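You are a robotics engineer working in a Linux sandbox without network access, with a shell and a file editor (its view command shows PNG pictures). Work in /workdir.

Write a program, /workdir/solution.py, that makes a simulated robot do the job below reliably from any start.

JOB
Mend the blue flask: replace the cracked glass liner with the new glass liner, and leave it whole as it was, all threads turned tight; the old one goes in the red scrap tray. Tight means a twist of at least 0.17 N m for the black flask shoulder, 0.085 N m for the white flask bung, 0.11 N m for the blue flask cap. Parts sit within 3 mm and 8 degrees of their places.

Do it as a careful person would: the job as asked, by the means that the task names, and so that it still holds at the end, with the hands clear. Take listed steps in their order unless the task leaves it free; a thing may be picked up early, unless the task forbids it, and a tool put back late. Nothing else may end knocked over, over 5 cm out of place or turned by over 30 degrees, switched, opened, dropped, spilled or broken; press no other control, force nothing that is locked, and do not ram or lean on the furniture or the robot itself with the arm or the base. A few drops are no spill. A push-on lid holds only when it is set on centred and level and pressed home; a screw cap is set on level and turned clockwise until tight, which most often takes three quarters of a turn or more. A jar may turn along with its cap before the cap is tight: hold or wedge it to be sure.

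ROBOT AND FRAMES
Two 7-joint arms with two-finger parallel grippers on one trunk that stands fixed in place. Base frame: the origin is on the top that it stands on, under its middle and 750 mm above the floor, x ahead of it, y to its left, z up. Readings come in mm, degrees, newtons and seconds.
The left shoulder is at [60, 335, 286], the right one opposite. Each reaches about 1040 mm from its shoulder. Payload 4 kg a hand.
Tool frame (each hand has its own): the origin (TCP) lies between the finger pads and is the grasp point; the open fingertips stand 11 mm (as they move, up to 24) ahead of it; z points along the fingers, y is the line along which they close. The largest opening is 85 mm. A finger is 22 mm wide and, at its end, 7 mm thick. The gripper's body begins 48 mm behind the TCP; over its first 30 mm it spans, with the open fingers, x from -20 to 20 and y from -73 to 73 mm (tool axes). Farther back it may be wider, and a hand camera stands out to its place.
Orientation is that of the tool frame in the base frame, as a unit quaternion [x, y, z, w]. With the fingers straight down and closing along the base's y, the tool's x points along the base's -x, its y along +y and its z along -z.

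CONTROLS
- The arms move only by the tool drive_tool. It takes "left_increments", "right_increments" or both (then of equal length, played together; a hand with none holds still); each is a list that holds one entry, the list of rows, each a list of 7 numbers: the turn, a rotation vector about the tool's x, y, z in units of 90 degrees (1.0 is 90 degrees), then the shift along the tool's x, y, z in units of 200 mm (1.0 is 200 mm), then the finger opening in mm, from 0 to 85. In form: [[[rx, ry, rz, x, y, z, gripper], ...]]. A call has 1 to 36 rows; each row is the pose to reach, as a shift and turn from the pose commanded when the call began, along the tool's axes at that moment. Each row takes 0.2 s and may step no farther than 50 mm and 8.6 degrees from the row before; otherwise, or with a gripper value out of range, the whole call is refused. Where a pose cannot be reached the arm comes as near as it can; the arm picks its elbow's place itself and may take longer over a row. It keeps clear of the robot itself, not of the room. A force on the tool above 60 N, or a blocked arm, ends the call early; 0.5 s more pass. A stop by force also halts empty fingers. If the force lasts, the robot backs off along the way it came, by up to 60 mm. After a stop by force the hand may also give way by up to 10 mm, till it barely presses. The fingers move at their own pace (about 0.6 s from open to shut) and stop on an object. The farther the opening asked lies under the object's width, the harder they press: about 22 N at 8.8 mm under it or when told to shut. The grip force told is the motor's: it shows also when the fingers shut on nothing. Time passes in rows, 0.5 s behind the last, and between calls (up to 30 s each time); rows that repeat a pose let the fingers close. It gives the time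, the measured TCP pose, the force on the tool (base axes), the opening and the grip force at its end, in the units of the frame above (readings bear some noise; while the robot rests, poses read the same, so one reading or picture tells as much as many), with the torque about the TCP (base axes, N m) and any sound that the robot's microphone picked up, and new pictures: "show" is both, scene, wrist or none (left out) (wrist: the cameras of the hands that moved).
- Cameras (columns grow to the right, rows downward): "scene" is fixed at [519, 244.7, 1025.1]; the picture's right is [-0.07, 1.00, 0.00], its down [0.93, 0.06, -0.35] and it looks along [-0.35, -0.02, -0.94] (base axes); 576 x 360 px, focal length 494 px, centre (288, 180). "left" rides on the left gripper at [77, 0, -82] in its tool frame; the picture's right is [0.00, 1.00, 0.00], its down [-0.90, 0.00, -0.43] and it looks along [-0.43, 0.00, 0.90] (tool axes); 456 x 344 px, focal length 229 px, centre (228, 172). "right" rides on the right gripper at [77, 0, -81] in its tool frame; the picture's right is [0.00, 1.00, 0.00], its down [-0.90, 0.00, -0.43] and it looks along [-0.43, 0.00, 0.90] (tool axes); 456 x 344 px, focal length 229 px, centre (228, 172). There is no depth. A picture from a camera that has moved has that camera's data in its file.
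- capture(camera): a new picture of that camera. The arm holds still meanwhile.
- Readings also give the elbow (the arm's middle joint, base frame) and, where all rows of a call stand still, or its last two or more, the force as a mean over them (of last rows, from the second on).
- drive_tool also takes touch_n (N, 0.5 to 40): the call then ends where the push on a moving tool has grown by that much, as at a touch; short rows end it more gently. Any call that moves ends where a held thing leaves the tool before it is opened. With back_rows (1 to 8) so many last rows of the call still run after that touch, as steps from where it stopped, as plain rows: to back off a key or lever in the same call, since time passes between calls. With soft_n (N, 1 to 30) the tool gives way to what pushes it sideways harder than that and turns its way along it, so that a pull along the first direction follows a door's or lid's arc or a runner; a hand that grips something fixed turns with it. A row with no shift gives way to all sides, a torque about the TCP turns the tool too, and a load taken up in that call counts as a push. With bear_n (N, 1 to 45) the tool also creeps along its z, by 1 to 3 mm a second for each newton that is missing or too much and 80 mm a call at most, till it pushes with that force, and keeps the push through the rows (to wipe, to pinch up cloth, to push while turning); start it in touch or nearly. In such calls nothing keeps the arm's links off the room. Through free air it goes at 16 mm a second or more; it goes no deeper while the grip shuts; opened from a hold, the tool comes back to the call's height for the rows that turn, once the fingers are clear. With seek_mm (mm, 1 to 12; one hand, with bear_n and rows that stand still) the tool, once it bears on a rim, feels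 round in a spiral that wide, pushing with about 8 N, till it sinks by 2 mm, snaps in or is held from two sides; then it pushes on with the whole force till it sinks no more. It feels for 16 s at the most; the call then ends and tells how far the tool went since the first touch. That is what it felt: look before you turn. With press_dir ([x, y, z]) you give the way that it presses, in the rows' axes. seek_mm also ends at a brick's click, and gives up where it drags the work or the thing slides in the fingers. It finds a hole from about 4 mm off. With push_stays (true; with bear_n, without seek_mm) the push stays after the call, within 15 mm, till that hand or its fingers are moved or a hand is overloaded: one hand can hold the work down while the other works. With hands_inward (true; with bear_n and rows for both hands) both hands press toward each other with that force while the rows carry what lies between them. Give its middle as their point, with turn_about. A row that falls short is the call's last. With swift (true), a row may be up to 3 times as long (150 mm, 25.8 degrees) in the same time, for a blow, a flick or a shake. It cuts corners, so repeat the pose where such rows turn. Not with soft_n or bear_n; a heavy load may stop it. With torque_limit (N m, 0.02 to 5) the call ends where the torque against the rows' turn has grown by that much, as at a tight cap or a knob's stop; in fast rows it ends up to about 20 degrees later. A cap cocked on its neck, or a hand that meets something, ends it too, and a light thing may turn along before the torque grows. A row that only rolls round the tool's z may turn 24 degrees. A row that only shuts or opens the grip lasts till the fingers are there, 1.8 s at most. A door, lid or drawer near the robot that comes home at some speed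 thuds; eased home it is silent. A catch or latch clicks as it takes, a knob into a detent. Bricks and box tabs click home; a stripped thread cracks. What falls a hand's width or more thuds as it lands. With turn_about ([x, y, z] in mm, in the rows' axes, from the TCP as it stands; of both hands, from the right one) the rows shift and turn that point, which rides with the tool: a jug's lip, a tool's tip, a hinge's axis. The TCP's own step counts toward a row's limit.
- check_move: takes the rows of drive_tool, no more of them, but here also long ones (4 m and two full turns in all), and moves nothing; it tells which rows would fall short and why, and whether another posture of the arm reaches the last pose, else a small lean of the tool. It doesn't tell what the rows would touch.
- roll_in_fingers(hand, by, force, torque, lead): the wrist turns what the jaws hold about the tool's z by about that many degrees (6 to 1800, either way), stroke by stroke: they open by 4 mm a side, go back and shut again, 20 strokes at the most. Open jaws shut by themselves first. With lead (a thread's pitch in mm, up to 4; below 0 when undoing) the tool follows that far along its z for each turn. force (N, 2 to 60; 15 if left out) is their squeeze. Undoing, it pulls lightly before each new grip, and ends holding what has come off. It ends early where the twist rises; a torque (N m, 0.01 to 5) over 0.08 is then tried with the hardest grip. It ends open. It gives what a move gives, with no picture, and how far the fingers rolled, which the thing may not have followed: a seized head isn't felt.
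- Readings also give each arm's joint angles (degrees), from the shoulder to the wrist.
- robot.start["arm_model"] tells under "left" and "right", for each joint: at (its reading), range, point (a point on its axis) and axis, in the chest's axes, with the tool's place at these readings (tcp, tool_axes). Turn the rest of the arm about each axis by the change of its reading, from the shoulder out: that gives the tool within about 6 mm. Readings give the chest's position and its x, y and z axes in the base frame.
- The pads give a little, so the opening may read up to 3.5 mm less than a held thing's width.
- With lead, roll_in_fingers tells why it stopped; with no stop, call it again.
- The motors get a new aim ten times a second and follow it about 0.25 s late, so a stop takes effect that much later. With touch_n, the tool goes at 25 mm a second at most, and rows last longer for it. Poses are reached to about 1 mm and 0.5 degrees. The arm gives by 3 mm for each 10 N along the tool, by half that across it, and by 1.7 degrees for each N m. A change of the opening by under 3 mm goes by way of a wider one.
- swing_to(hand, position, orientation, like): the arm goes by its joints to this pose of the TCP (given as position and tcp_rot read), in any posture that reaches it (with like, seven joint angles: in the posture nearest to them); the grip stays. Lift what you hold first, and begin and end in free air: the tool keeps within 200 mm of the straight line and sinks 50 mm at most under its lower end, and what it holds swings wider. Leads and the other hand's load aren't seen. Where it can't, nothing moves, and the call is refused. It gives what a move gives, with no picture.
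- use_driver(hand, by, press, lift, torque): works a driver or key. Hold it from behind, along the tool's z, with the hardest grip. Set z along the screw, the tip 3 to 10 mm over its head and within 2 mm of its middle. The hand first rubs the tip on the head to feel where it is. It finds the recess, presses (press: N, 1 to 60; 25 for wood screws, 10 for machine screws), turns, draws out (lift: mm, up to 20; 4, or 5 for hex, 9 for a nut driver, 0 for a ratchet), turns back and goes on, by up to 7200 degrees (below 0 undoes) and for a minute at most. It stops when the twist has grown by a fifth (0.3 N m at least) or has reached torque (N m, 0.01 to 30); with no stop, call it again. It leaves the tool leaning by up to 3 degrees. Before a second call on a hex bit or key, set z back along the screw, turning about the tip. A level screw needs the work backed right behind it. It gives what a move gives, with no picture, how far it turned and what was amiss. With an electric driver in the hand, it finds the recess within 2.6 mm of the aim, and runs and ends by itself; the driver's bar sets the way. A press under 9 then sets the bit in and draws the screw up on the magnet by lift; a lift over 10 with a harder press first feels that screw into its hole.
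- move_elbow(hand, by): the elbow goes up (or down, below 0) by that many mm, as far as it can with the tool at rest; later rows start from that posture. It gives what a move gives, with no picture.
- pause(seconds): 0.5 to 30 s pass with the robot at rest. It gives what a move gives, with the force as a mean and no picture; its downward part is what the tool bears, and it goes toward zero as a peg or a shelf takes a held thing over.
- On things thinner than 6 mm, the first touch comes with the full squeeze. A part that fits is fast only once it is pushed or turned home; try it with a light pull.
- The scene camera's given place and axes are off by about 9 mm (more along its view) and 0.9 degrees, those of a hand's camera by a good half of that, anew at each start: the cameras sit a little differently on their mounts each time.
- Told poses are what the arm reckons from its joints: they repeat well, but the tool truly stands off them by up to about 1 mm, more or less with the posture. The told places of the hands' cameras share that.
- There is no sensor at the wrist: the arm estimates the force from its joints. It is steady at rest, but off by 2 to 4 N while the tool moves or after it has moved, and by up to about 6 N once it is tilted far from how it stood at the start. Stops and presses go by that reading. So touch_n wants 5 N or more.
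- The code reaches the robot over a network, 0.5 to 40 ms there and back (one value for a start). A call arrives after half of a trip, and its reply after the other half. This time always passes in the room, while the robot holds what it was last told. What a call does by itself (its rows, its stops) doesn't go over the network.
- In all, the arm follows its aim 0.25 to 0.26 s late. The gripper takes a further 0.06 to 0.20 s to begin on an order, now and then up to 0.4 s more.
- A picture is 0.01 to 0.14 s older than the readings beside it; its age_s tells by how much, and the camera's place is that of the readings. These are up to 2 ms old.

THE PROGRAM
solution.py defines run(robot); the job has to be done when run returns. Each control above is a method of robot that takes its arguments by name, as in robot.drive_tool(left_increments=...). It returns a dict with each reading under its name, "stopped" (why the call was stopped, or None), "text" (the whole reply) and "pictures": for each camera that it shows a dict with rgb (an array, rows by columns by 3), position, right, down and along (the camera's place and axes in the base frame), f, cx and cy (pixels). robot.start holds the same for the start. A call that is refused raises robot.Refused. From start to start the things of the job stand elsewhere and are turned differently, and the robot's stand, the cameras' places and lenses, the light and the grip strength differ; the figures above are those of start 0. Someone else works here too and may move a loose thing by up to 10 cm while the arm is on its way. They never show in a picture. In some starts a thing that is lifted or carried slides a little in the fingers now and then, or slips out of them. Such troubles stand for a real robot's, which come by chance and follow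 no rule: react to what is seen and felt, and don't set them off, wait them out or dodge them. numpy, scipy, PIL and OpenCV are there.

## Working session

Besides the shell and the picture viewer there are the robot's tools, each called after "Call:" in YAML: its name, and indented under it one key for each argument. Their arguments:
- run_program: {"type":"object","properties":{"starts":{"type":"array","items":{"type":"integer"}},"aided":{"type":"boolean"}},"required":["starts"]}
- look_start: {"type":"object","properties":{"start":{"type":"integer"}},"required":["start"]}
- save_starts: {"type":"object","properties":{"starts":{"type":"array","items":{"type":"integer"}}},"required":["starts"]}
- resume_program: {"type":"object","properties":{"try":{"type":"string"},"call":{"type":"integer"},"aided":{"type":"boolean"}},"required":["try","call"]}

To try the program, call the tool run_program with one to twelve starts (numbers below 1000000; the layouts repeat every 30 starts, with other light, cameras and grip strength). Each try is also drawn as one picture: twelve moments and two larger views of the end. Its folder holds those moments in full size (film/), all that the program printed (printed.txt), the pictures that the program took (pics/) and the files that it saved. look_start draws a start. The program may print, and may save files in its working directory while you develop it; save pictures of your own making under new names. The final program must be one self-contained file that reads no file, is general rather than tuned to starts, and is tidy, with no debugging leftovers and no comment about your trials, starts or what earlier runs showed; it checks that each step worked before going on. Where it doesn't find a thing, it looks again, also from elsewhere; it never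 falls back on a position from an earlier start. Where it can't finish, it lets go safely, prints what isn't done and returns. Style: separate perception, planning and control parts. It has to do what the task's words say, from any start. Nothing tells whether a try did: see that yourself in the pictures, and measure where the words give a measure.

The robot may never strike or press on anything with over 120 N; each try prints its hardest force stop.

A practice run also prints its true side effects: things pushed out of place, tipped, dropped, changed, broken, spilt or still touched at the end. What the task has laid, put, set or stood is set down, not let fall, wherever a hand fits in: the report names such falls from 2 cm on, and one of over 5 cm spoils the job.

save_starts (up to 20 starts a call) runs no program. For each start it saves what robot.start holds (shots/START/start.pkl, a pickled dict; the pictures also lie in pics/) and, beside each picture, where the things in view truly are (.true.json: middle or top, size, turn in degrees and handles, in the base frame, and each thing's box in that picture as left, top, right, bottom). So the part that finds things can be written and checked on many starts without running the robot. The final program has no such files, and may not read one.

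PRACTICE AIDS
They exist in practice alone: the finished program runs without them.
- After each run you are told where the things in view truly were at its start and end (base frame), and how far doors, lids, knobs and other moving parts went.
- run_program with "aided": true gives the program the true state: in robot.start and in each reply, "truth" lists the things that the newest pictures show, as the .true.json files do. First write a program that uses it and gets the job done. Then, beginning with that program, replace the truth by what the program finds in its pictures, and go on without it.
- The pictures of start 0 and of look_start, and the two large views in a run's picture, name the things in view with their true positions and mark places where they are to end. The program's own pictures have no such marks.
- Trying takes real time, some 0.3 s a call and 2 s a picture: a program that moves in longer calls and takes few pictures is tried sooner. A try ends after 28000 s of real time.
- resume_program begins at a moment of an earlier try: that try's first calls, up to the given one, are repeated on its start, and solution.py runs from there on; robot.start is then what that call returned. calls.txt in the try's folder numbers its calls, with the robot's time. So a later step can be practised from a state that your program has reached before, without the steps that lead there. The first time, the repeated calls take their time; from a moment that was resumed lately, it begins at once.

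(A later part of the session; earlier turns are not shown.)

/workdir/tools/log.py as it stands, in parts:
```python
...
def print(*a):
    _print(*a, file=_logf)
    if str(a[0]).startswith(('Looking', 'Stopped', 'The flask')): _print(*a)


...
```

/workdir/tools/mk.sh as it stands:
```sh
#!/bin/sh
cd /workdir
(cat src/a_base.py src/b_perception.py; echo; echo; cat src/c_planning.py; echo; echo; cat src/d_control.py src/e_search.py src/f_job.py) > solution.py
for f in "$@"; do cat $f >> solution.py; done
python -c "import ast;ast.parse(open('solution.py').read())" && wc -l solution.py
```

```bash
cd /workdir; cp -r src src_bak6
cat > tools/final.sh <<'EOF'
#!/bin/sh
cd /workdir
tools/mk.sh > /dev/null
grep -v 'DBG' solution.py > /tmp/final.py && cp /tmp/final.py solution.py
python -c "import ast;ast.parse(open('solution.py').read())" && wc -l solution.py
EOF
chmod +x tools/final.sh; tools/final.sh; python -m pyflakes solution.py 2>&1 | head; python - <<'EOF'
import ast,re
src=open('/workdir/solution.py').read()
t=ast.parse(src)
names=set()
for n in ast.walk(t):
    if isinstance(n,(ast.FunctionDef,ast.ClassDef)): names.add(n.name)
    if isinstance(n,ast.Name) and isinstance(n.ctx,ast.Store): names.add(n.id)
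    if isinstance(n,ast.Attribute) and isinstance(n.ctx,ast.Store): names.add(n.attr)
print([n for n in names if len(re.findall(r'\b'+n+r'\b',src))<2])
print(max(len(l) for l in src.splitlines()), sum(len(l)>120 for l in src.splitlines()))
EOF
tools/mk.sh tools/log.py
```

```text
1811 solution.py
python3.13: No module named pyflakes
[]
121 1
1872 solution.py
```

Call:
run_program:
  starts: [100,101,102,103,104,105,106,107,108,109,110,111]

```text
start 100: the program ran to its end; ended at 693 s after 325 calls; force stops 0; side effects: none; picture: runs/067_start100/film.png
truly, at the start (base frame, mm): new glass liner middle [280.0, -276.0, 75.0], turned -118.0 degrees; black flask shoulder middle [175.0, -100.0, 146.0], turned -90.0 degrees; blue flask cap middle [175.0, -100.0, 171.0], turned -90.0 degrees; flask leaflet middle [500.0, -170.0, 133.0], turned -90.0 degrees
truly, at the end (base frame, mm): yellow centring ring middle [173.0, -100.0, 153.0], turned 40.0 degrees; orange lip seal middle [173.0, -100.0, 164.0], turned 40.0 degrees; black flask shoulder middle [174.0, -100.0, 146.0], turned 49.0 degrees; blue flask cap middle [174.0, -100.0, 171.0], turned 49.0 degrees; cracked glass liner middle [270.0, 206.0, 79.0], turned 51.0 degrees
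The flask is mended.

start 101: the program ran to its end; ended at 695 s after 340 calls; force stops 0; side effects: none; picture: runs/067_start101/film.png
truly, at the start (base frame, mm): new glass liner middle [268.0, -237.0, 75.0], turned 57.0 degrees; black flask shoulder middle [175.0, -100.0, 146.0], turned -90.0 degrees; blue flask cap middle [175.0, -100.0, 171.0], turned -90.0 degrees; scrap tray top [191.0, 103.0, 4.0], turned -126.0 degrees; flask leaflet middle [463.0, -118.0, 133.0], turned -101.0 degrees
truly, at the end (base frame, mm): new glass liner middle [174.0, -99.0, 91.0], turned -69.0 degrees; black flask shoulder middle [174.0, -99.0, 146.0], turned 49.0 degrees; blue flask cap middle [174.0, -99.0, 171.0], turned 49.0 degrees; cracked glass liner middle [196.0, 106.0, 79.0], turned -76.0 degrees; scrap tray top [191.0, 103.0, 4.0], turned -126.0 degrees
The flask is mended.

start 102: the program ran to its end; ended at 719 s after 348 calls; force stops 0; side effects: none; picture: runs/067_start102/film.png
truly, at the start (base frame, mm): new glass liner middle [183.0, -84.0, 75.0], turned -21.0 degrees; black flask shoulder middle [175.0, 50.0, 146.0], turned -90.0 degrees; blue flask cap middle [175.0, 50.0, 171.0], turned -90.0 degrees; scrap tray top [216.0, 249.0, 4.0], turned -87.0 degrees; flask leaflet middle [473.0, 161.0, 133.0], turned -84.0 degrees; blue flask case middle [175.0, 50.0, 69.0], turned -90.0 degrees; red scrap tray middle [216.0, 249.0, 18.0], turned -87.0 degrees
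truly, at the end (base frame, mm): black flask shoulder middle [176.0, 50.0, 146.0], turned 43.0 degrees; blue flask cap middle [176.0, 50.0, 171.0], turned 43.0 degrees; cracked glass liner middle [217.0, 251.0, 79.0], turned -52.0 degrees; scrap tray top [216.0, 249.0, 4.0], turned -87.0 degrees; address label middle [206.0, 580.0, 75.0], turned -90.0 degrees; label feeder middle [246.0, 580.0, 38.0], turned -90.0 degrees
The flask is mended.

start 103: the program ran to its end; ended at 725 s after 364 calls; force stops 0; side effects: none; picture: runs/067_start103/film.png
truly, at the start (base frame, mm): new glass liner middle [273.0, -43.0, 75.0], turned -178.0 degrees; black flask shoulder middle [175.0, -50.0, 146.0], turned -90.0 degrees; blue flask cap middle [175.0, -50.0, 171.0], turned -90.0 degrees; scrap tray top [249.0, 138.0, 4.0], turned -115.0 degrees; flask leaflet middle [485.0, 18.0, 133.0], turned -95.0 degrees; red scrap tray middle [249.0, 138.0, 18.0], turned -115.0 degrees; blue flask case middle [175.0, -50.0, 69.0], turned -90.0 degrees
truly, at the end (base frame, mm): new glass liner middle [174.0, -49.0, 91.0], turned 174.0 degrees; black flask shoulder middle [174.0, -50.0, 146.0], turned 30.0 degrees; blue flask cap middle [174.0, -50.0, 171.0], turned 30.0 degrees; cracked glass liner middle [249.0, 139.0, 79.0], turned -67.0 degrees; scrap tray top [249.0, 138.0, 4.0], turned -115.0 degrees; address label middle [205.0, 480.0, 75.0], turned -90.0 degrees; label feeder middle [246.0, 480.0, 38.0], turned -90.0 degrees
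The flask is mended.

start 104: the program ran to its end; ended at 818 s after 374 calls; force stops 0; side effects: none; picture: runs/067_start104/film.png
truly, at the start (base frame, mm): new glass liner middle [98.0, -224.0, 75.0], turned 33.0 degrees; black flask shoulder middle [175.0, -100.0, 146.0], turned -90.0 degrees; blue flask cap middle [175.0, -100.0, 171.0], turned -90.0 degrees; scrap tray top [174.0, 122.0, 4.0], turned -125.0 degrees; flask leaflet middle [426.0, -77.0, 133.0], turned -94.0 degrees; blue flask case middle [175.0, -100.0, 69.0], turned -90.0 degrees
truly, at the end (base frame, mm): yellow centring ring middle [176.0, -99.0, 153.0], turned 45.0 degrees; orange lip seal middle [176.0, -99.0, 164.0], turned 46.0 degrees; black flask shoulder middle [175.0, -99.0, 146.0], turned 49.0 degrees; blue flask cap middle [175.0, -99.0, 171.0], turned 49.0 degrees; cracked glass liner middle [174.0, 124.0, 79.0], turned -103.0 degrees; scrap tray top [174.0, 122.0, 4.0], turned -125.0 degrees; address label middle [205.0, 430.0, 75.0], turned -90.0 degrees; label feeder middle [246.0, 430.0, 38.0], turned -90.0 degrees
Looking again: the buffer ring is not on the fingers.
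The flask is mended.

start 105: the program ran to its end; ended at 739 s after 371 calls; force stops 0; side effects: none; picture: runs/067_start105/film.png
truly, at the start (base frame, mm): new glass liner middle [259.0, -111.0, 75.0], turned 105.0 degrees; black flask shoulder middle [175.0, -100.0, 146.0], turned -90.0 degrees; blue flask cap middle [175.0, -100.0, 171.0], turned -90.0 degrees; scrap tray top [145.0, 129.0, 4.0], turned -94.0 degrees; flask leaflet middle [435.0, 21.0, 133.0], turned -82.0 degrees; blue flask case middle [175.0, -100.0, 69.0], turned -90.0 degrees
truly, at the end (base frame, mm): new glass liner middle [175.0, -99.0, 91.0], turned 4.0 degrees; black flask shoulder middle [175.0, -99.0, 146.0], turned 40.0 degrees; blue flask cap middle [175.0, -99.0, 171.0], turned 40.0 degrees; cracked glass liner middle [145.0, 129.0, 79.0], turned -96.0 degrees; scrap tray top [145.0, 129.0, 4.0], turned -94.0 degrees; address label middle [205.0, 430.0, 75.0], turned -90.0 degrees; label feeder middle [246.0, 430.0, 38.0], turned -90.0 degrees
The flask is mended.

start 106: the program ran to its end; ended at 652 s after 318 calls; force stops 0; side effects: none; picture: runs/067_start106/film.png
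truly, at the start (base frame, mm): new glass liner middle [169.0, -334.0, 75.0], turned -55.0 degrees; black flask shoulder middle [175.0, -200.0, 146.0], turned -90.0 degrees; blue flask cap middle [175.0, -200.0, 171.0], turned -90.0 degrees; scrap tray top [178.0, 89.0, 4.0], turned -93.0 degrees; flask leaflet middle [458.0, -183.0, 133.0], turned -108.0 degrees
truly, at the end (base frame, mm): black flask shoulder middle [175.0, -200.0, 146.0], turned 38.0 degrees; blue flask cap middle [175.0, -200.0, 171.0], turned 38.0 degrees; cracked glass liner middle [176.0, 91.0, 79.0], turned -42.0 degrees; scrap tray top [178.0, 89.0, 4.0], turned -93.0 degrees; address label middle [206.0, 330.0, 75.0], turned -90.0 degrees
truly, parts that move: brown mailer right inner wall turns from 90 (shut) to 0 (open) degrees: 0 at the start, 0 to 0 on the way, 0 at the end; brown mailer right wall top turns from 90 (shut) to 0 (open) degrees: 0 at the start, 0 to 0 on the way, 0 at the end
The flask is mended.

start 107: the program ran to its end; ended at 825 s after 391 calls; force stops 0; side effects: none; picture: runs/067_start107/film.png
truly, at the start (base frame, mm): new glass liner middle [308.0, 428.0, 75.0], turned -46.0 degrees; black flask shoulder middle [175.0, 350.0, 146.0], turned 90.0 degrees; blue flask cap middle [175.0, 350.0, 171.0], turned 90.0 degrees; scrap tray top [228.0, 129.0, 4.0], turned 59.0 degrees; red scrap tray middle [228.0, 129.0, 18.0], turned 59.0 degrees; address label middle [144.0, -180.0, 75.0], turned 90.0 degrees; blue flask case middle [175.0, 350.0, 69.0], turned 90.0 degrees
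truly, at the end (base frame, mm): new glass liner middle [175.0, 349.0, 91.0], turned -165.0 degrees; green buffer ring middle [176.0, 350.0, 143.0], turned 104.0 degrees; yellow centring ring middle [175.0, 350.0, 153.0], turned 81.0 degrees; orange lip seal middle [171.0, 344.0, 165.0], turned 82.0 degrees; black flask shoulder middle [313.0, 275.0, 26.0], turned -84.0 degrees; blue flask cap middle [313.0, 275.0, 51.0], turned -84.0 degrees; cracked glass liner middle [227.0, 131.0, 79.0], turned 43.0 degrees; scrap tray top [228.0, 129.0, 4.0], turned 59.0 degrees; blue flask case middle [175.0, 349.0, 69.0], turned 100.0 degrees; red scrap tray middle [228.0, 129.0, 18.0], turned 59.0 degrees; flask leaflet middle [-131.0, 444.0, 133.0], turned 91.0 degrees
truly, parts that move: brown mailer right outer wall turns from 90 (shut) to 0 (open) degrees: 0 at the start, 0 to 0 on the way, 0 at the end; brown mailer right front ear turns from 90 (shut) to 0 (open) degrees: -0 at the start, -0 to -0 on the way, -0 at the end; brown mailer right wall top turns from 90 (shut) to 0 (open) degrees: 0 at the start, 0 to 0 on the way, 0 at the end; brown mailer right inner wall turns from 90 (shut) to 0 (open) degrees: 0 at the start, 0 to 0 on the way, 0 at the end; brown mailer front wall turns from 90 (shut) to 0 (open) degrees: 0 at the start, 0 to 0 on the way, 0 at the end; brown mailer right back ear turns from 90 (shut) to 0 (open) degrees: 0 at the start, 0 to 0 on the way, 0 at the end; brown mailer back wall turns from 90 (shut) to 0 (open) degrees: -0 at the start, -0 to -0 on the way, -0 at the end
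Stopped: the lip seal does not sit down on the neck. Not done: put the upper rings back; put the top back; screw the shoulder tight; make sure that the cap is tight.

start 108: the program ran to its end; ended at 648 s after 330 calls; force stops 0; side effects: none; picture: runs/067_start108/film.png
truly, at the start (base frame, mm): new glass liner middle [60.0, 584.0, 75.0], turned 180.0 degrees; black flask shoulder middle [175.0, 650.0, 146.0], turned 90.0 degrees; blue flask cap middle [175.0, 650.0, 171.0], turned 90.0 degrees; scrap tray top [219.0, 431.0, 4.0], turned 96.0 degrees; address label middle [145.0, 120.0, 75.0], turned 90.0 degrees; flask leaflet middle [-107.0, 697.0, 133.0], turned 83.0 degrees; brown mailer right inner wall middle [233.0, -19.0, 2.0], turned to 0.0 degrees (shut 90.0, open 0.0); blue flask case middle [175.0, 650.0, 69.0], turned 90.0 degrees; brown mailer right front ear middle [329.0, -107.0, 2.0], turned to -0.0 degrees (shut 90.0, open 0.0); brown mailer right wall top middle [233.0, -57.0, 2.0], turned to 0.0 degrees (shut 90.0, open 0.0); brown mailer right outer wall middle [233.0, -96.0, 2.0], turned to 0.0 degrees (shut 90.0, open 0.0); label feeder middle [104.0, 120.0, 38.0], turned 90.0 degrees
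truly, at the end (base frame, mm): black flask shoulder middle [175.0, 651.0, 146.0], turned -135.0 degrees; blue flask cap middle [175.0, 651.0, 171.0], turned -135.0 degrees; cracked glass liner middle [218.0, 433.0, 79.0], turned 104.0 degrees; scrap tray top [219.0, 431.0, 4.0], turned 96.0 degrees; blue flask case middle [175.0, 651.0, 69.0], turned 86.0 degrees; red stopper box middle [215.0, -570.0, 14.0], turned 174.0 degrees; yellow seal pack middle [85.0, -560.0, 9.0], turned -173.0 degrees
truly, parts that move: brown mailer right inner wall turns from 90 (shut) to 0 (open) degrees: 0 at the start, 0 to 0 on the way, 0 at the end; brown mailer right front ear turns from 90 (shut) to 0 (open) degrees: -0 at the start, -0 to -0 on the way, -0 at the end; brown mailer right wall top turns from 90 (shut) to 0 (open) degrees: 0 at the start, 0 to 0 on the way, 0 at the end; brown mailer right outer wall turns from 90 (shut) to 0 (open) degrees: 0 at the start, 0 to 0 on the way, 0 at the end; brown mailer left inner wall turns from 90 (shut) to 0 (open) degrees: 0 at the start, 0 to 0 on the way, 0 at the end; brown mailer left outer wall turns from 90 (shut) to 0 (open) degrees: 0 at the start, 0 to 0 on the way, 0 at the end; brown mailer left front ear turns from 90 (shut) to 0 (open) degrees: -0 at the start, -0 to -0 on the way, -0 at the end
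The flask is mended.

start 109: the program ran to its end; ended at 746 s after 362 calls; force stops 0; side effects: none; picture: runs/067_start109/film.png
truly, at the start (base frame, mm): new glass liner middle [146.0, -118.0, 75.0], turned -152.0 degrees; black flask shoulder middle [175.0, -200.0, 146.0], turned -90.0 degrees; blue flask cap middle [175.0, -200.0, 171.0], turned -90.0 degrees; scrap tray top [178.0, 60.0, 4.0], turned -114.0 degrees; flask leaflet middle [442.0, -258.0, 133.0], turned -83.0 degrees
truly, at the end (base frame, mm): black flask shoulder middle [176.0, -200.0, 146.0], turned 39.0 degrees; blue flask cap middle [176.0, -200.0, 171.0], turned 39.0 degrees; cracked glass liner middle [177.0, 64.0, 79.0], turned -70.0 degrees; scrap tray top [178.0, 60.0, 4.0], turned -114.0 degrees; address label middle [206.0, 330.0, 75.0], turned -90.0 degrees
truly, parts that move: brown mailer right inner wall turns from 90 (shut) to 0 (open) degrees: 0 at the start, 0 to 0 on the way, 0 at the end
Looking again: the buffer ring is not on the fingers.
The flask is mended.

start 110: the program ran to its end; ended at 785 s after 385 calls; force stops 0; side effects: none; picture: runs/067_start110/film.png
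truly, at the start (base frame, mm): new glass liner middle [56.0, -545.0, 75.0], turned -104.0 degrees; black flask shoulder middle [175.0, -300.0, 146.0], turned -90.0 degrees; blue flask cap middle [175.0, -300.0, 171.0], turned -90.0 degrees; scrap tray top [174.0, -104.0, 4.0], turned -87.0 degrees; flask leaflet middle [451.0, -307.0, 133.0], turned -91.0 degrees; mailer leaflet middle [539.0, 270.0, 133.0], turned -90.0 degrees; blue flask case middle [175.0, -300.0, 69.0], turned -90.0 degrees
truly, at the end (base frame, mm): black flask shoulder middle [176.0, -301.0, 146.0], turned 56.0 degrees; blue flask cap middle [176.0, -301.0, 171.0], turned 56.0 degrees; cracked glass liner middle [173.0, -104.0, 79.0], turned -149.0 degrees
truly, parts that move: brown mailer right inner wall turns from 90 (shut) to 0 (open) degrees: 0 at the start, 0 to 0 on the way, 0 at the end; brown mailer right wall top turns from 90 (shut) to 0 (open) degrees: 0 at the start, 0 to 0 on the way, 0 at the end; brown mailer right back ear turns from 90 (shut) to 0 (open) degrees: 0 at the start, 0 to 0 on the way, 0 at the end; brown mailer right lid wing turns from 90 (shut) to 0 (open) degrees: 0 at the start, 0 to 0 on the way, 0 at the end; brown mailer right outer wall turns from 90 (shut) to 0 (open) degrees: 0 at the start, 0 to 0 on the way, 0 at the end
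The flask is mended.

start 111: the program ran to its end; ended at 693 s after 326 calls; force stops 0; side effects: none; picture: runs/067_start111/film.png
truly, at the start (base frame, mm): new glass liner middle [293.0, -365.0, 75.0], turned -131.0 degrees; black flask shoulder middle [175.0, -200.0, 146.0], turned -90.0 degrees; blue flask cap middle [175.0, -200.0, 171.0], turned -90.0 degrees; scrap tray top [166.0, 108.0, 4.0], turned -92.0 degrees; flask leaflet middle [508.0, -164.0, 133.0], turned -87.0 degrees; blue flask case middle [175.0, -200.0, 69.0], turned -90.0 degrees
truly, at the end (base frame, mm): black flask shoulder middle [175.0, -200.0, 146.0], turned 59.0 degrees; blue flask cap middle [175.0, -200.0, 171.0], turned 59.0 degrees; cracked glass liner middle [167.0, 112.0, 79.0], turned -38.0 degrees; scrap tray top [166.0, 108.0, 4.0], turned -92.0 degrees; address label middle [206.0, 330.0, 75.0], turned -90.0 degrees
truly, parts that move: brown mailer right inner wall turns from 90 (shut) to 0 (open) degrees: 0 at the start, 0 to 0 on the way, 0 at the end; brown mailer right wall top turns from 90 (shut) to 0 (open) degrees: 0 at the start, 0 to 0 on the way, 0 at the end; brown mailer right back ear turns from 90 (shut) to 0 (open) degrees: 0 at the start, 0 to 0 on the way, 0 at the end; brown mailer right outer wall turns from 90 (shut) to 0 (open) degrees: 0 at the start, 0 to 0 on the way, 0 at the end
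The flask is mended.
```

```bash
cd /workdir; cat tools/s.sh tools/q.sh; tools/s.sh 067 107; awk '/STEP 7/,0' runs/067_start107/log.txt | cut -c1-210
```

```text
#!/bin/sh
# s.sh run start... : summary
r=$1; shift
for s in "$@"; do echo "== $s"; grep "DBG\|STEP\|Looking\|Stopped\|mended\|RESULT\|leant\|out of reach" /workdir/runs/${r}_start$s/log.txt | sed 's/DBG //; s/Perch(middle=array//; s/\([0-9]\.[0-9]\)[0-9]*/\1/g; s/  */ /g; s/STEP \([0-9]*\) .* after call /S\1@/; s/row [0-9]* of [0-9]*//' | cut -c1-${W:-110} | tr '\n' ';' | sed 's/;S\([0-9]\)/\nS\1/g'; echo; done
#!/bin/sh
# q.sh run start : log with only the wanted truths (env K = regex of names to keep)
python - "$1" "$2" "${3:-0}" "${4:-99999}" <<'P'
import re,sys,os
keep=os.environ.get('K','green|cracked|case'); n=0
for l in open(f'/workdir/runs/{sys.argv[1]}_start{sys.argv[2]}/log.txt'):
    l=l.rstrip()
    if l.startswith('#'): n=int(l.split()[0][1:])
    if not int(sys.argv[3])<=n<=int(sys.argv[4]): continue
    if ' look ' in l: w=l.split(); l=' '.join(w[:3]+[x for x in w[3:] if re.match(keep,x)])
    l=re.sub(r'STOP the force on the tool changed by as much','TOUCH',l); l=re.sub(r' tilt=0\.\d','',l); l=l.replace("{'touch_n': ","t").replace("{'bear_n': ","b").replace('.0}','').replace(', ',',')
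    print(re.sub(r'  +',' ',l)[:int(os.environ.get('W',170))])
P
== 107
S0@0
S1@38;ledge 165.7 165.7;ledge 170.2 165.7;set down the flask's top 52.3 52.0
S2@106;set down the pair of upper rings 25.0 24.0
S3@116;neck [173.0 349.3 ];perch 0.8 ([173.0, 349.3 , 143.5 ]), tilt=0.0, toward=0.0);strip -6.0 190.1 34.7;stripped 190.7 18.0;set down the buffer ring 24.9 25.5
S4@138;set down the cracked liner 155.5 155.0
S5@151;hover the new liner [307.2 428.9] [308.2 427.2];insert [0. 0.] 246.3 167.0;insert [-1.3 0. ] 246.3 167.0;insert [-0.7 -1.1] 166.6 167.0
S6@190;press 15.5 166.5 166.0;neck [174.4 347.9];hover the buffer ring [266.3 -83.2] None;insert [0. 0.] 190.7 190.0;neck [173.7 348.2];perch 0.8 ([173.7, 348.2, 161.5 ]), tilt=0.0, toward=0.0);press 36.5 159.5 148.0;neck [174.8 348.2];perch 0.8 ([174.8, 348.2, 161.5 ]), tilt=0.0, toward=0.0);press 36.5 160.0 148.0;neck [174.7 348.2];perch 0.8 ([174.7, 348.2, 161.5 ]), tilt=0.0, toward=0.0);press 36.5 159.4 148.0;neck [174.6 348.1];perch 0.8 ([174.6, 348.1, 161.5 ]), tilt=0.0, toward=0.0);press 36.5 158.2 148.0;neck [174.3 347.9];perch 0.8 ([174.3, 347.9, 157. ]), tilt=0.0, toward=0.0);press 36.5 157.2 148.0;neck [174.2 348.1];perch 0.9 ([174.2, 348.1, 157. ]), tilt=0.0, toward=0.0);press 36.5 146.3 148.0;neck [174.3 348.3];perch 0.8 ([174.3, 348.3, 143.5 ]), tilt=0.0, toward=0.0)
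S7@326;neck [174.2 348.4];hover the pair of upper rings [325.3 -0.5] None;seals 172.3;press 27.0 176.0 169.0;press 27.0 175.8 169.0;press 27.0 175.7 169.0;#387 [820.7] r n=36 p=[174.4, 347.4, 230.8] yaw=-120 tilt=1.9 F=[-1.0, -0.3, -0.6] w=80.3 e=[143, 29, 489] rig;#388 [821.7] r n=36 p=[174.4, 347.4, 230.7] yaw=-120 tilt=1.9 F=[-1.0, -0.3, -0.6] w=80.3 e=[143, 29, 489] rig;#389 [822.8] r n=36 p=[174.4, 347.4, 230.8] yaw=-120 tilt=1.9 F=[-1.0, -0.2, -0.7] w=80.3 e=[143, 29, 489] rig;#390 [823.8] r n=36 p=[174.4, 347.4, 230.8] yaw=-120 tilt=1.9 F=[-1.3, -0.3, -0.5] w=80.3 e=[143, 29, 489] rig;#391 [824.9] r n=36 p=[174.4, 347.4, 230.8] yaw=-120 tilt=1.9 F=[-1.0, -0.1, -0.4] w=80.3 e=[143, 29, 489] rig;Stopped: the lip seal does not sit down on the neck. Not done: put the upper rings back; put the top back; scr;
STEP 7 put the upper rings back after call 326
#327 [716.5] r n=1  p=[174.0, 348.3, 234.7] yaw=-219 tilt=1.3 F=[-2.0, -0.8, 0.3] w=56.4 e=[136, 37, 477]   
#328 [721.2] r n=19  p=[174.3, 348.6, 235.5] yaw=-219 tilt=1.6 F=[-0.9, 0.8, 1.2] w=56.4 e=[137, 34, 481]   
#329 look right 
#330 [725.9] r n=19  p=[174.0, 348.9, 235.0] yaw=-174 tilt=1.3 F=[-0.6, -0.4, 0.0] w=56.4 e=[138, 37, 476]   
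#331 look right 
#332 [730.6] r n=19  p=[174.0, 348.3, 235.0] yaw=-130 tilt=1.3 F=[0.6, 0.1, 0.2] w=56.4 e=[141, 36, 475]   
#333 look right 
DBG neck [174.2337837  348.44466692]
#334 [731.5] r n=1  p=[174.0, 348.3, 234.8] yaw=-130 tilt=1.3 F=[0.6, -0.1, 0.1] w=56.4 e=[141, 36, 475]   
#335 [737.8] r n=28  p=[327.0, 0.9, 235.7] yaw=-28 tilt=0.4 F=[-0.4, 0.0, 0.6] w=56.4 e=[237, -274, 664]   
#336 [738.7] r n=2  p=[327.1, 1.0, 236.0] yaw=-28 tilt=0.4 F=[-0.7, 0.0, 0.5] w=56.4 e=[237, -275, 664]   
#337 look right 
#338 [740.6] r n=6  p=[327.1, -0.0, 67.1] yaw=-28 tilt=0.4 F=[-1.4, 0.3, -1.8] w=56.4 e=[304, -211, 607]   
#339 look right 
DBG hover the pair of upper rings [325.3  -0.5] None
#340 [741.6] r n=2  p=[326.5, -0.7, 56.5] yaw=-28 tilt=0.4 F=[-1.0, 0.1, -1.0] w=56.4 e=[308, -206, 602]   
#341 [742.5] r n=2  p=[325.2, -0.3, 56.8] yaw=-29 tilt=0.3 F=[0.2, -0.1, -1.2] w=56.4 e=[306, -204, 603]   
#342 [744.4] r n=7 {'touch_n': 7.0} p=[325.5, -0.2, 24.6] yaw=-29 tilt=0.3 F=[-1.6, 0.0, -1.3] w=56.4 e=[318, -187, 585]   
#343 [746.0] r n=1  p=[326.0, -0.0, 24.6] yaw=-29 tilt=0.2 F=[-1.7, -0.8, -1.1] w=40.0 e=[318, -187, 586]   
#344 [747.2] r n=1  p=[325.9, -0.0, 24.5] yaw=-29 tilt=0.2 F=[-1.6, -1.1, -1.3] w=56.1 e=[318, -187, 586]   
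#345 [748.1] r n=2  p=[325.9, -0.5, 56.5] yaw=-29 tilt=0.2 F=[-0.5, -1.0, -0.6] w=56.1 e=[307, -206, 602]   
#346 [749.7] r n=5  p=[325.7, -0.2, 56.9] yaw=1 tilt=0.3 F=[-0.6, -0.4, -0.4] w=56.1 e=[329, -222, 590]   
#347 [750.6] r n=2  p=[326.3, 0.3, 56.9] yaw=1 tilt=0.2 F=[-0.6, -0.1, -0.2] w=56.1 e=[330, -222, 590]   
#348 [752.6] r n=7 {'touch_n': 7.0} p=[326.8, 0.7, 24.7] yaw=1 tilt=0.2 F=[0.0, -0.4, 1.2] w=56.1 e=[340, -203, 572]   
#349 [753.5] r n=2  p=[325.5, 0.0, 24.6] yaw=1 tilt=0.3 F=[-0.1, -0.1, 0.2] w=56.1 e=[340, -203, 573]   
#350 [754.6] r n=1  p=[325.5, -0.1, 24.7] yaw=1 tilt=0.4 F=[-0.4, 0.0, 0.6] w=40.0 e=[340, -203, 573]   
#351 [755.9] r n=4  p=[325.6, 0.2, 54.2] yaw=1 tilt=0.3 F=[0.0, 0.3, -0.5] w=40.0 e=[331, -217, 588]   
#352 [763.7] r n=35  p=[173.8, 349.1, 234.1] yaw=-120 tilt=1.7 F=[-0.4, -0.4, -0.9] w=40.0 e=[144, 35, 478]   
#353 [764.9] r n=3  p=[174.3, 349.8, 192.4] yaw=-120 tilt=0.1 F=[-0.5, -0.3, 0.0] w=40.0 e=[151, 36, 470]   
#354 [765.8] r n=2  p=[174.0, 348.6, 193.5] yaw=-120 tilt=0.1 F=[-1.1, -0.2, 0.2] w=40.0 e=[152, 36, 471]   
#355 [766.7] r n=2  p=[173.9, 348.5, 193.2] yaw=-120 tilt=0.1 F=[-0.9, 0.2, 0.2] w=40.0 e=[152, 36, 471]   
#356 [767.6] r n=2  p=[174.6, 349.3, 193.0] yaw=-120 tilt=0.5 F=[-1.2, 0.0, 0.1] w=40.0 e=[149, 41, 464]   
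#357 [768.6] r n=2  p=[174.9, 349.2, 194.3] yaw=-120 tilt=0.1 F=[-1.4, 0.3, -0.5] w=40.0 e=[151, 37, 470]   
#358 [769.5] r n=2  p=[174.8, 348.3, 193.3] yaw=-120 tilt=0.1 F=[-0.4, 0.7, 0.1] w=40.0 e=[152, 36, 472]   
#359 [773.1] r n=15 {'touch_n': 7.0} p=[174.4, 349.2, 172.3] yaw=-120 tilt=0.4 F=[0.0, -0.2, 1.1] w=40.0 e=[157, 32, 476]  STOP the force on the tool changed by as much 
DBG seals 172.3
#360 [774.1] r n=1  p=[174.2, 348.7, 171.9] yaw=-120 tilt=0.0 F=[-0.4, 0.6, 0.7] w=56.1 e=[156, 35, 471]   
#361 [775.2] r n=3  p=[174.3, 348.5, 214.6] yaw=-119 tilt=0.2 F=[-0.7, 0.4, 0.3] w=56.1 e=[146, 39, 466]   
#362 [776.3] r n=1  p=[174.3, 348.5, 214.5] yaw=-119 tilt=0.2 F=[-0.3, 0.3, 0.2] w=26.7 e=[146, 39, 466]   
#363 [781.8] r n=23  p=[174.5, 348.1, 234.7] yaw=-119 tilt=1.0 F=[-0.7, -0.2, 0.1] w=26.7 e=[142, 39, 471]   
#364 [782.8] r n=2  p=[174.2, 348.0, 204.1] yaw=-119 tilt=0.3 F=[-0.7, 0.2, 0.6] w=26.7 e=[146, 40, 466]   
#365 [783.7] r n=2  p=[174.2, 348.1, 205.5] yaw=-120 tilt=0.3 F=[-1.2, -0.1, 0.4] w=26.7 e=[146, 40, 467]   
#366 [785.6] r n=8 {'touch_n': 10.0} p=[174.7, 348.8, 199.4] yaw=-120 tilt=0.3 F=[-0.7, -0.3, 1.8] w=26.7 e=[149, 38, 469]  STOP the force on the tool changed by as much 
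#367 [786.6] r n=2  p=[173.9, 348.0, 202.9] yaw=-119 tilt=0.4 F=[0.3, -0.2, 0.5] w=26.7 e=[145, 37, 470]   
#368 [788.8] r n=10 {'touch_n': 10.0} p=[173.8, 348.3, 199.5] yaw=-119 tilt=0.3 F=[0.7, 0.5, 0.8] w=26.7 e=[146, 38, 471]  STOP the force on the tool changed by as much 
DBG press 27.0 176.0 169.0
#369 [790.0] r n=3  p=[174.0, 348.2, 214.5] yaw=-120 tilt=0.4 F=[-1.2, -1.2, -1.1] w=26.7 e=[144, 38, 471]   
#370 [790.7] r n=1  p=[174.1, 348.1, 214.2] yaw=-120 tilt=0.4 F=[-1.2, -1.1, -1.3] w=26.7 e=[144, 38, 471]   
#371 [796.2] r n=23  p=[174.1, 348.4, 234.1] yaw=-119 tilt=1.3 F=[-0.2, 0.2, 0.0] w=26.7 e=[141, 36, 476]   
#372 [797.2] r n=2  p=[174.7, 348.2, 203.4] yaw=-119 tilt=0.3 F=[-0.7, 1.7, 1.3] w=26.7 e=[145, 40, 467]   
#373 [798.1] r n=2  p=[173.9, 348.4, 205.9] yaw=-119 tilt=0.4 F=[-0.7, 1.6, 0.8] w=26.7 e=[147, 35, 474]   
#374 [800.1] r n=8 {'touch_n': 10.0} p=[174.3, 348.5, 199.1] yaw=-120 tilt=0.4 F=[-0.2, 1.0, 2.6] w=26.7 e=[148, 33, 477]  STOP the force on the tool changed by as much 
#375 [801.0] r n=2  p=[173.9, 348.4, 202.5] yaw=-120 tilt=0.1 F=[-0.4, 1.4, 0.3] w=26.7 e=[146, 38, 471]   
#376 [803.1] r n=10 {'touch_n': 10.0} p=[174.1, 349.1, 199.3] yaw=-120 tilt=0.0 F=[-0.5, 0.5, 1.6] w=26.7 e=[145, 37, 469]  STOP the force on the tool changed by as much 
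DBG press 27.0 175.8 169.0
#377 [804.3] r n=3  p=[173.8, 348.1, 214.4] yaw=-120 tilt=0.1 F=[-0.6, 0.4, 0.1] w=26.7 e=[143, 41, 467]   
#378 [805.0] r n=1  p=[173.9, 348.1, 214.6] yaw=-120 tilt=0.1 F=[-0.3, 0.4, 0.2] w=26.7 e=[143, 41, 467]   
#379 [810.5] r n=23  p=[173.8, 348.3, 234.3] yaw=-120 tilt=1.2 F=[-1.7, -0.3, -0.6] w=26.7 e=[140, 35, 477]   
#380 [811.5] r n=2  p=[174.3, 347.9, 203.9] yaw=-120 tilt=0.3 F=[-0.4, 0.8, -0.3] w=26.7 e=[143, 39, 468]   
#381 [812.4] r n=2  p=[174.3, 347.9, 205.1] yaw=-120 tilt=0.2 F=[-0.2, 0.7, 0.3] w=26.7 e=[143, 39, 469]   
#382 [814.3] r n=8 {'touch_n': 10.0} p=[173.9, 348.3, 198.9] yaw=-120 tilt=0.4 F=[-0.4, 0.4, 1.8] w=26.7 e=[146, 36, 474]  STOP the force on the tool changed by as much 
#383 [815.2] r n=2  p=[174.0, 348.2, 202.3] yaw=-120 tilt=0.3 F=[-0.8, 0.0, -0.2] w=26.7 e=[144, 40, 468]   
#384 [817.3] r n=10 {'touch_n': 10.0} p=[174.3, 349.2, 199.2] yaw=-120 tilt=0.5 F=[-0.4, -0.5, 1.2] w=26.7 e=[144, 41, 464]  STOP the force on the tool changed by as much 
DBG press 27.0 175.7 169.0
#385 [818.4] r n=3  p=[174.2, 347.9, 214.5] yaw=-119 tilt=0.4 F=[-1.2, -0.2, -0.3] w=26.7 e=[142, 37, 474]   
#386 [819.6] r n=1  p=[174.1, 347.9, 214.3] yaw=-119 tilt=0.4 F=[-1.2, -0.4, -0.1] w=80.3 e=[142, 37, 473]   
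#387 [820.7] r n=36  p=[174.4, 347.4, 230.8] yaw=-120 tilt=1.9 F=[-1.0, -0.3, -0.6] w=80.3 e=[143, 29, 489]   right hand out of reach, approached as far as the arm can: row 1 (row 1: the arm would meet the othe
#388 [821.7] r n=36  p=[174.4, 347.4, 230.7] yaw=-120 tilt=1.9 F=[-1.0, -0.3, -0.6] w=80.3 e=[143, 29, 489]   right hand out of reach, approached as far as the arm can: row 1 (row 1: the arm would meet the othe
#389 [822.8] r n=36  p=[174.4, 347.4, 230.8] yaw=-120 tilt=1.9 F=[-1.0, -0.2, -0.7] w=80.3 e=[143, 29, 489]   right hand out of reach, approached as far as the arm can: row 1 (row 1: the arm would meet the othe
#390 [823.8] r n=36  p=[174.4, 347.4, 230.8] yaw=-120 tilt=1.9 F=[-1.3, -0.3, -0.5] w=80.3 e=[143, 29, 489]   right hand out of reach, approached as far as the arm can: row 1 (row 1: the arm would meet the othe
#391 [824.9] r n=36  p=[174.4, 347.4, 230.8] yaw=-120 tilt=1.9 F=[-1.0, -0.1, -0.4] w=80.3 e=[143, 29, 489]   right hand out of reach, approached as far as the arm can: row 1 (row 1: the arm would meet the othe
Stopped: the lip seal does not sit down on the neck. Not done: put the upper rings back; put the top back; screw the shoulder tight; make sure that the cap is tight.
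```

View /workdir/runs/067_start107/film.png

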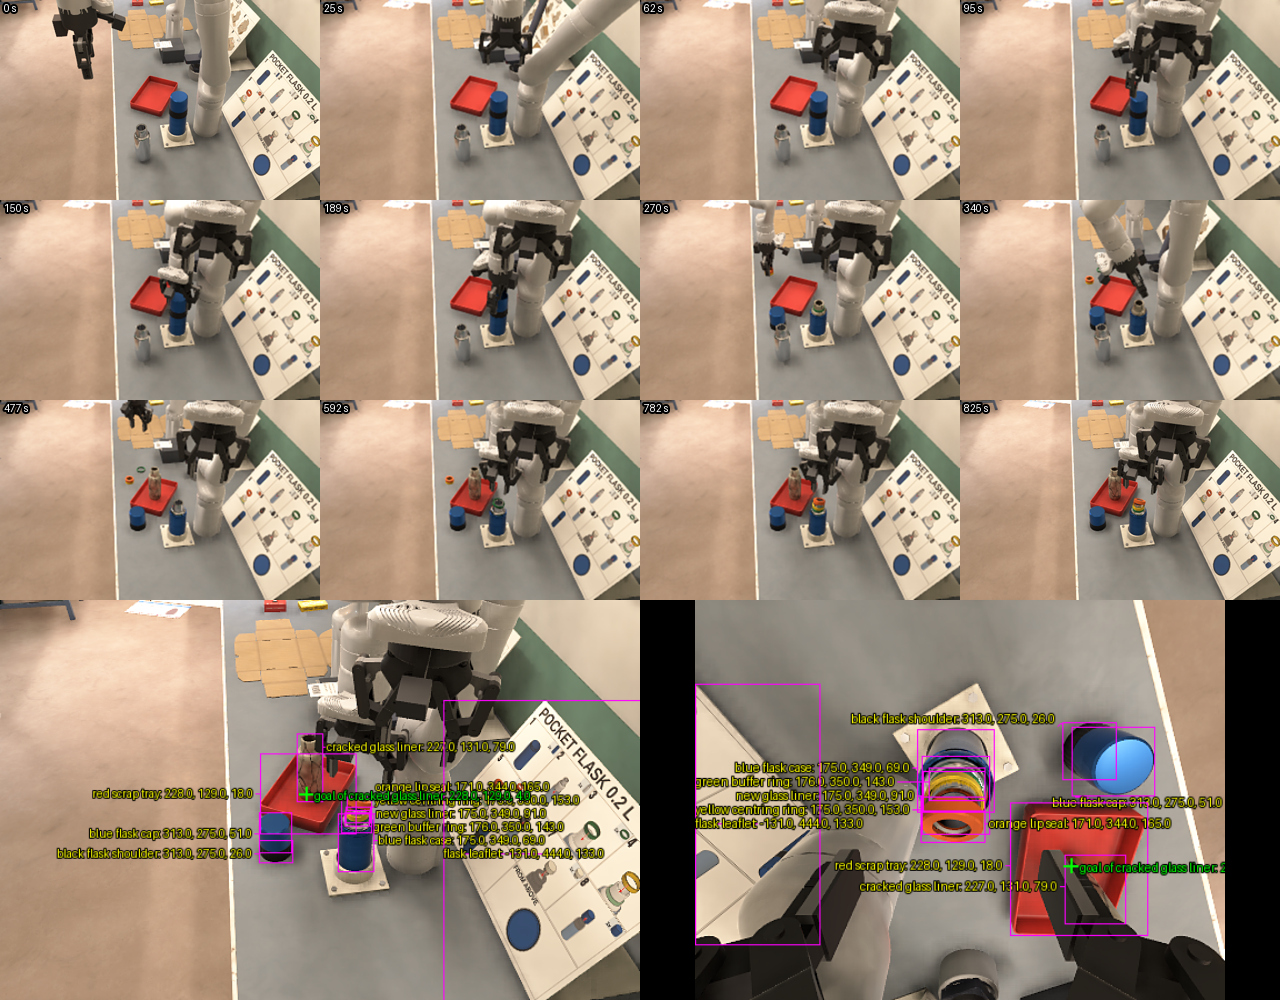

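```bash
cd /workdir; W=60 tools/s.sh 067 100 101 102 103 104 105 106 108 109 110 111 | grep -v "^S0\|^S2\|^S4\|^S1@" | sed 's/neck \[[^]]*\];//g; s/hover[^;]*;//g; s/perch \([0-9.]*\) (\[[^,]*,[^,]*, \([0-9. ]*\)\]), tilt=\([0-9]*\)[^;]*;/P\1:\2t\3;/g; s/the force[^;]*//g; s/stopped[^;]*//g' | cut -c1-260
```

```text
== 100
S3@106;P0.8:143.5 t0;strip 6.0 189.9 34.4;stripped 190.4 18.1;set down the buffer ring 24.4 25.5
S5@140;insert [0. 0.] 246.7 167.0;insert [-1.3 0. ] 246.3 167.0;insert [-0.7 -1.1] 166.9 167.0
S6@174;press 15.5 166.5 166.0;insert [0. 0.] 190.3 190.0;perch 0.8 ([ 173.8, -100.7 , 143.5 ]), tilt=0.0, toward=0.0)
S7@215;seals 170.4;press 27.0 169.1 169.0
S8@252;insert [0. 0.] 176.2 177.0
S9@271;ledge 167.1 165.2;tighten 1.9 120.2 None [-0.4, 0.2, -0.0];ledge 165.7 165.2;tighten 0.5 70.4 ;ledge 164.9 165.2;tighten -0.2 0.7 
S10@312;cap 20.0 177.7 2.5 ;The flask is mended.;
== 101
S3@105;P0.7:143.5 t0;strip 6.0 189.5 36.5;stripped 191.4 18.2;set down the buffer ring 24.9 25.5
S5@138;insert [0. 0.] 246.5 167.0;insert [-1.3 0. ] 246.3 167.0;insert [-0.7 -1.1] 246.3 167.0;insert [-0.6 1.1] 166.7 167.0
S6@182;press 15.5 166.8 166.0;insert [0. 0.] 190.1 190.3;perch 0.7 ([ 177.0, -101.3, 143.5 ]), tilt=0.0, toward=0.0)
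S7@224;seals 171.9;press 27.0 169.3 169.0
S8@262;insert [0. 0.] 181.6 177.0;wriggle 176.7
S9@282;ledge 167.3 165.7;tighten 1.6 119.8 None [-0.2, 0.1, 0.0];ledge 165.8 165.7;tighten 0.1 55.7 ;ledge 165.3 165.7;tighten -0.3 2.2 
S10@327;cap 20.0 178.8 1.9 ;The flask is mended.;
== 102
S3@111;P0.8:143.5 t0;strip -6.0 190.3 34.0;stripped 191.1 18.1;set down the buffer ring 25.2 25.5
S5@146;insert [0. 0.] 246.6 167.0;insert [-1.3 0. ] 246.3 167.0;insert [-0.7 -1.1] 246.8 167.0;insert [-0.6 1.1] 166.5 167.0
S6@195;press 15.5 166.7 166.0;insert [0. 0.] 190.2 190.2;perch 0.8 ([174.6 , 49.8, 143.5 ]), tilt=0.0, toward=0.0)
S7@237;seals 172.5;press 27.0 169.3 169.0
S8@280;insert [0. 0.] 176.9 177.0
S9@297;ledge 167.2 165.5;tighten 1.6 120.1 None [0.0, 0.5, 0.1];ledge 166.5 165.5;tighten 1.0 63.5 ;ledge 165.8 165.5;tighten 0.3 7.3 
S10@337;cap 20.0 172.5 4.2 ;The flask is mended.;
== 103
S3@106;P0.7:143.5 t0;strip -6.0 189.4 37.2;stripped 190.1 18.4;set down the buffer ring 24.1 25.5
S5@138;insert [0. 0.] 246.7 167.0;insert [-1.3 0. ] 166.7 167.0
S6@169;press 15.5 166.7 166.0;insert [0. 0.] 191.5 190.2;insert [-0.9 0. ] 190.2 190.2;perch 0.8 ([177.3, -51.1, 143.5 ]), tilt=0.0, toward=0.0)
S7@215;seals 171.3;press 27.0 169.4 169.0
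S8@253;insert [0. 0.] 182.4 177.0;wriggle 182.1;insert [-0.7 0. ] 182.7 177.0;wriggle 182.0;insert [-0.4 -0.6] 182.5 177.0;wriggle 182.1;insert [-0.4 0.6] 182.1 177.0;wriggle 181.9;insert [ 0.4 -0.6] 182.7 177.0;wriggle 182.1;insert [0. 0.] 182.8 177.0
S9@310;ledge 166.7 165.6;tighten 1.0 120.1 None [0.0, 0.1, 0.1];ledge 166.3 165.6;tighten 0.7 60.5 ;ledge 165.5 165.6;tighten -0.0 1.4 
S10@352;cap 20.0 176.5 0.7 ;The flask is mended.;
== 104
S3@109;P0.7:143.5 t0;strip 6.0 190.2 37.6;stripped 191.1 19.1;set down the buffer ring 24.7 25.5
S5@141;insert [0. 0.] 166.6 167.0
S6@172;press 15.5 166.8 166.0;Looking again: the buffer ring is not on the fingers.
S6@211;press 15.5 166.9 166.0;insert [0. 0.] 191.9 190.4;insert [-0.9 0. ] 190.5 190.4;perch 0.7 ([177.5, -97.7, 143.5 ]), tilt=0.0, toward=0.0)
S7@261;seals 171.8;press 27.0 169.1 169.0
S8@298;insert [0. 0.] 177.5 177.0
S9@319;ledge 167.2 165.3;tighten 1.8 119.9 None [-0.0, 0.0, 0.0];ledge 165.8 165.3;tighten 0.5 82.7 ;ledge 163.8 165.3;tighten -1.5 0.6 
S10@361;cap 20.0 165.6 2.9 ;The flask is mended.;
== 105
S3@106;P0.8:143.5 t0;strip 6.0 190.1 34.3;stripped 190.4 18.5;set down the buffer ring 25.0 25.5
S5@140;insert [0. 0.] 246.5 167.0;insert [-1.3 0. ] 167.0 167.0
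S6@174;press 15.5 167.0 166.0;insert [0. 0.] 192.0 190.5;insert [-0.9 0. ] 192.0 190.5;insert [-0.5 -0.8] 191.7 190.5;insert [-0.5 0.8] 192.2 190.5;insert [ 0.5 -0.8] 192.3 190.5;insert [0.5 0.8] 193.0 190.5;insert [ 0.9 -0. ] 193.7 190.5;insert [-1.4 -0.8] 19
S7@250;seals 171.9;press 27.0 169.7 169.0
S8@295;insert [0. 0.] 181.7 177.0;wriggle 176.2
S9@316;ledge 167.7 165.9;tighten 1.7 120.1 None [-0.1, 0.1, 0.0];ledge 166.2 165.9;tighten 0.2 64.7 ;ledge 166.1 165.9;tighten 0.1 6.0 
S10@358;cap 20.0 178.4 1.6 ;The flask is mended.;
== 106
S3@104;P0.8:143.5 t0;strip -6.0 190.3 36.8;stripped 191.4 18.3;set down the buffer ring 25.4 25.5
S5@138;insert [0. 0.] 246.6 167.0;insert [-1.3 0. ] 166.4 167.0
S6@169;press 15.5 166.5 166.0;insert [0. 0.] 190.0 190.0;perch 0.8 ([ 174.1, -200.8, 143.5 ]), tilt=0.0, toward=0.0)
S7@211;seals 171.8;press 27.0 169.0 169.0
S8@248;insert [0. 0.] 176.2 177.0
S9@263;ledge 165.9 164.1;tighten 1.8 119.8 None [0.1, 0.6, 0.0];ledge 163.3 164.1;tighten -0.7 74.6 ;ledge 165.3 164.1;tighten 1.2 0.4 
S10@306;cap 20.0 177.5 2.9 ;The flask is mended.;
== 108
S3@89;P0.8:143.5 t0;strip -6.0 189.3 37.1;stripped 190.7 18.2;set down the buffer ring 24.5 25.5
S5@124;insert [0. 0.] 246.5 167.0;insert [-1.3 0. ] 246.8 167.0;insert [-0.7 -1.1] 246.4 167.0;insert [-0.6 1.1] 246.5 167.0;insert [ 0.6 -1.1] 166.8 167.0
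S6@168;press 15.5 166.8 166.0;insert [0. 0.] 190.1 190.3;perch 0.7 ([174.5, 649.9, 143.5 ]), tilt=0.0, toward=0.0)
S7@213;seals 171.9;press 27.0 169.1 169.0
S8@256;insert [0. 0.] 176.5 177.0
S9@279;ledge 165.6 165.2;tighten 0.4 119.9 None [-0.4, -0.1, 0.1];ledge 165.7 165.2;tighten 0.5 60.9 ;ledge 163.8 165.2;tighten -1.3 10.0 
S10@319;cap 20.0 166.5 6.9 ;The flask is mended.;
== 109
S3@106;P0.8:143.5 t0;strip -6.0 189.6 37.3;stripped 190.7 18.5;set down the buffer ring 24.6 25.5
S5@141;insert [0. 0.] 167.3 167.0
S6@166;press 15.5 166.7 166.0;Looking again: the buffer ring is not on the fingers.
S6@203;press 15.5 166.8 166.0;insert [0. 0.] 190.0 190.3;perch 0.8 ([ 174.9, -200.2, 143.5 ]), tilt=0.0, toward=0.0)
S7@247;seals 171.5;press 27.0 169.4 169.0
S8@286;insert [0. 0.] 177.8 177.0
S9@307;ledge 167.0 164.0;tighten 3.0 120.2 None [0.4, 0.3, 0.2];ledge 164.7 164.0;tighten 0.6 68.8 ;ledge 165.1 164.0;tighten 1.0 5.0 
S10@350;cap 20.0 169.6 9.7 ;The flask is mended.;
== 110
S3@129;P0.8:143.5 t0;strip 6.0 190.4 36.9;stripped 191.7 18.5;set down the buffer ring 25.9 25.5
S5@163;insert [0. 0.] 247.4 167.0;insert [-1.3 0. ] 247.0 167.0;insert [-0.7 -1.1] 246.8 167.0;insert [-0.6 1.1] 167.4 167.0
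S6@212;press 15.5 166.6 166.0;insert [0. 0.] 190.6 190.1;perch 0.7 ([ 174.1, -300.9, 143.5 ]), tilt=0.0, toward=0.0)
S7@256;seals None;press 27.0 168.9 169.0
S8@296;insert [0. 0.] 177.3 177.0
S9@314;ledge 167.2 165.7;tighten 1.5 80.1 None [0.8, -0.5, 0.1];ledge 166.2 165.7;tighten 0.5 80.0 None [0.5, -0.3, 0.2];ledge 165.9 165.7;tighten 0.2 73.3 ;ledge 165.4 165.7;tighten -0.2 3.8 
S10@372;cap 20.0 166.8 1.2 ;The flask is mended.;
== 111
S3@111;P0.8:143.5 t0;strip -6.0 190.1 36.9;stripped 190.8 18.2;set down the buffer ring 24.3 25.5
S5@144;insert [0. 0.] 166.5 167.0
S6@169;press 15.5 166.6 166.0;insert [0. 0.] 191.6 190.1;insert [-0.9 0. ] 190.0 190.1;perch 0.8 ([ 177.0, -200.2, 143.5 ]), tilt=0.0, toward=0.0)
S7@218;seals 171.9;press 27.0 169.2 169.0
S8@253;insert [0. 0.] 176.9 177.0
S9@272;ledge 166.8 164.3;tighten 2.5 120.2 None [0.6, 0.1, 0.0];ledge 165.5 164.3;tighten 1.1 63.7 ;ledge 165.3 164.3;tighten 1.0 1.9 
S10@315;cap 20.0 178.6 1.4 ;The flask is mended.;
```

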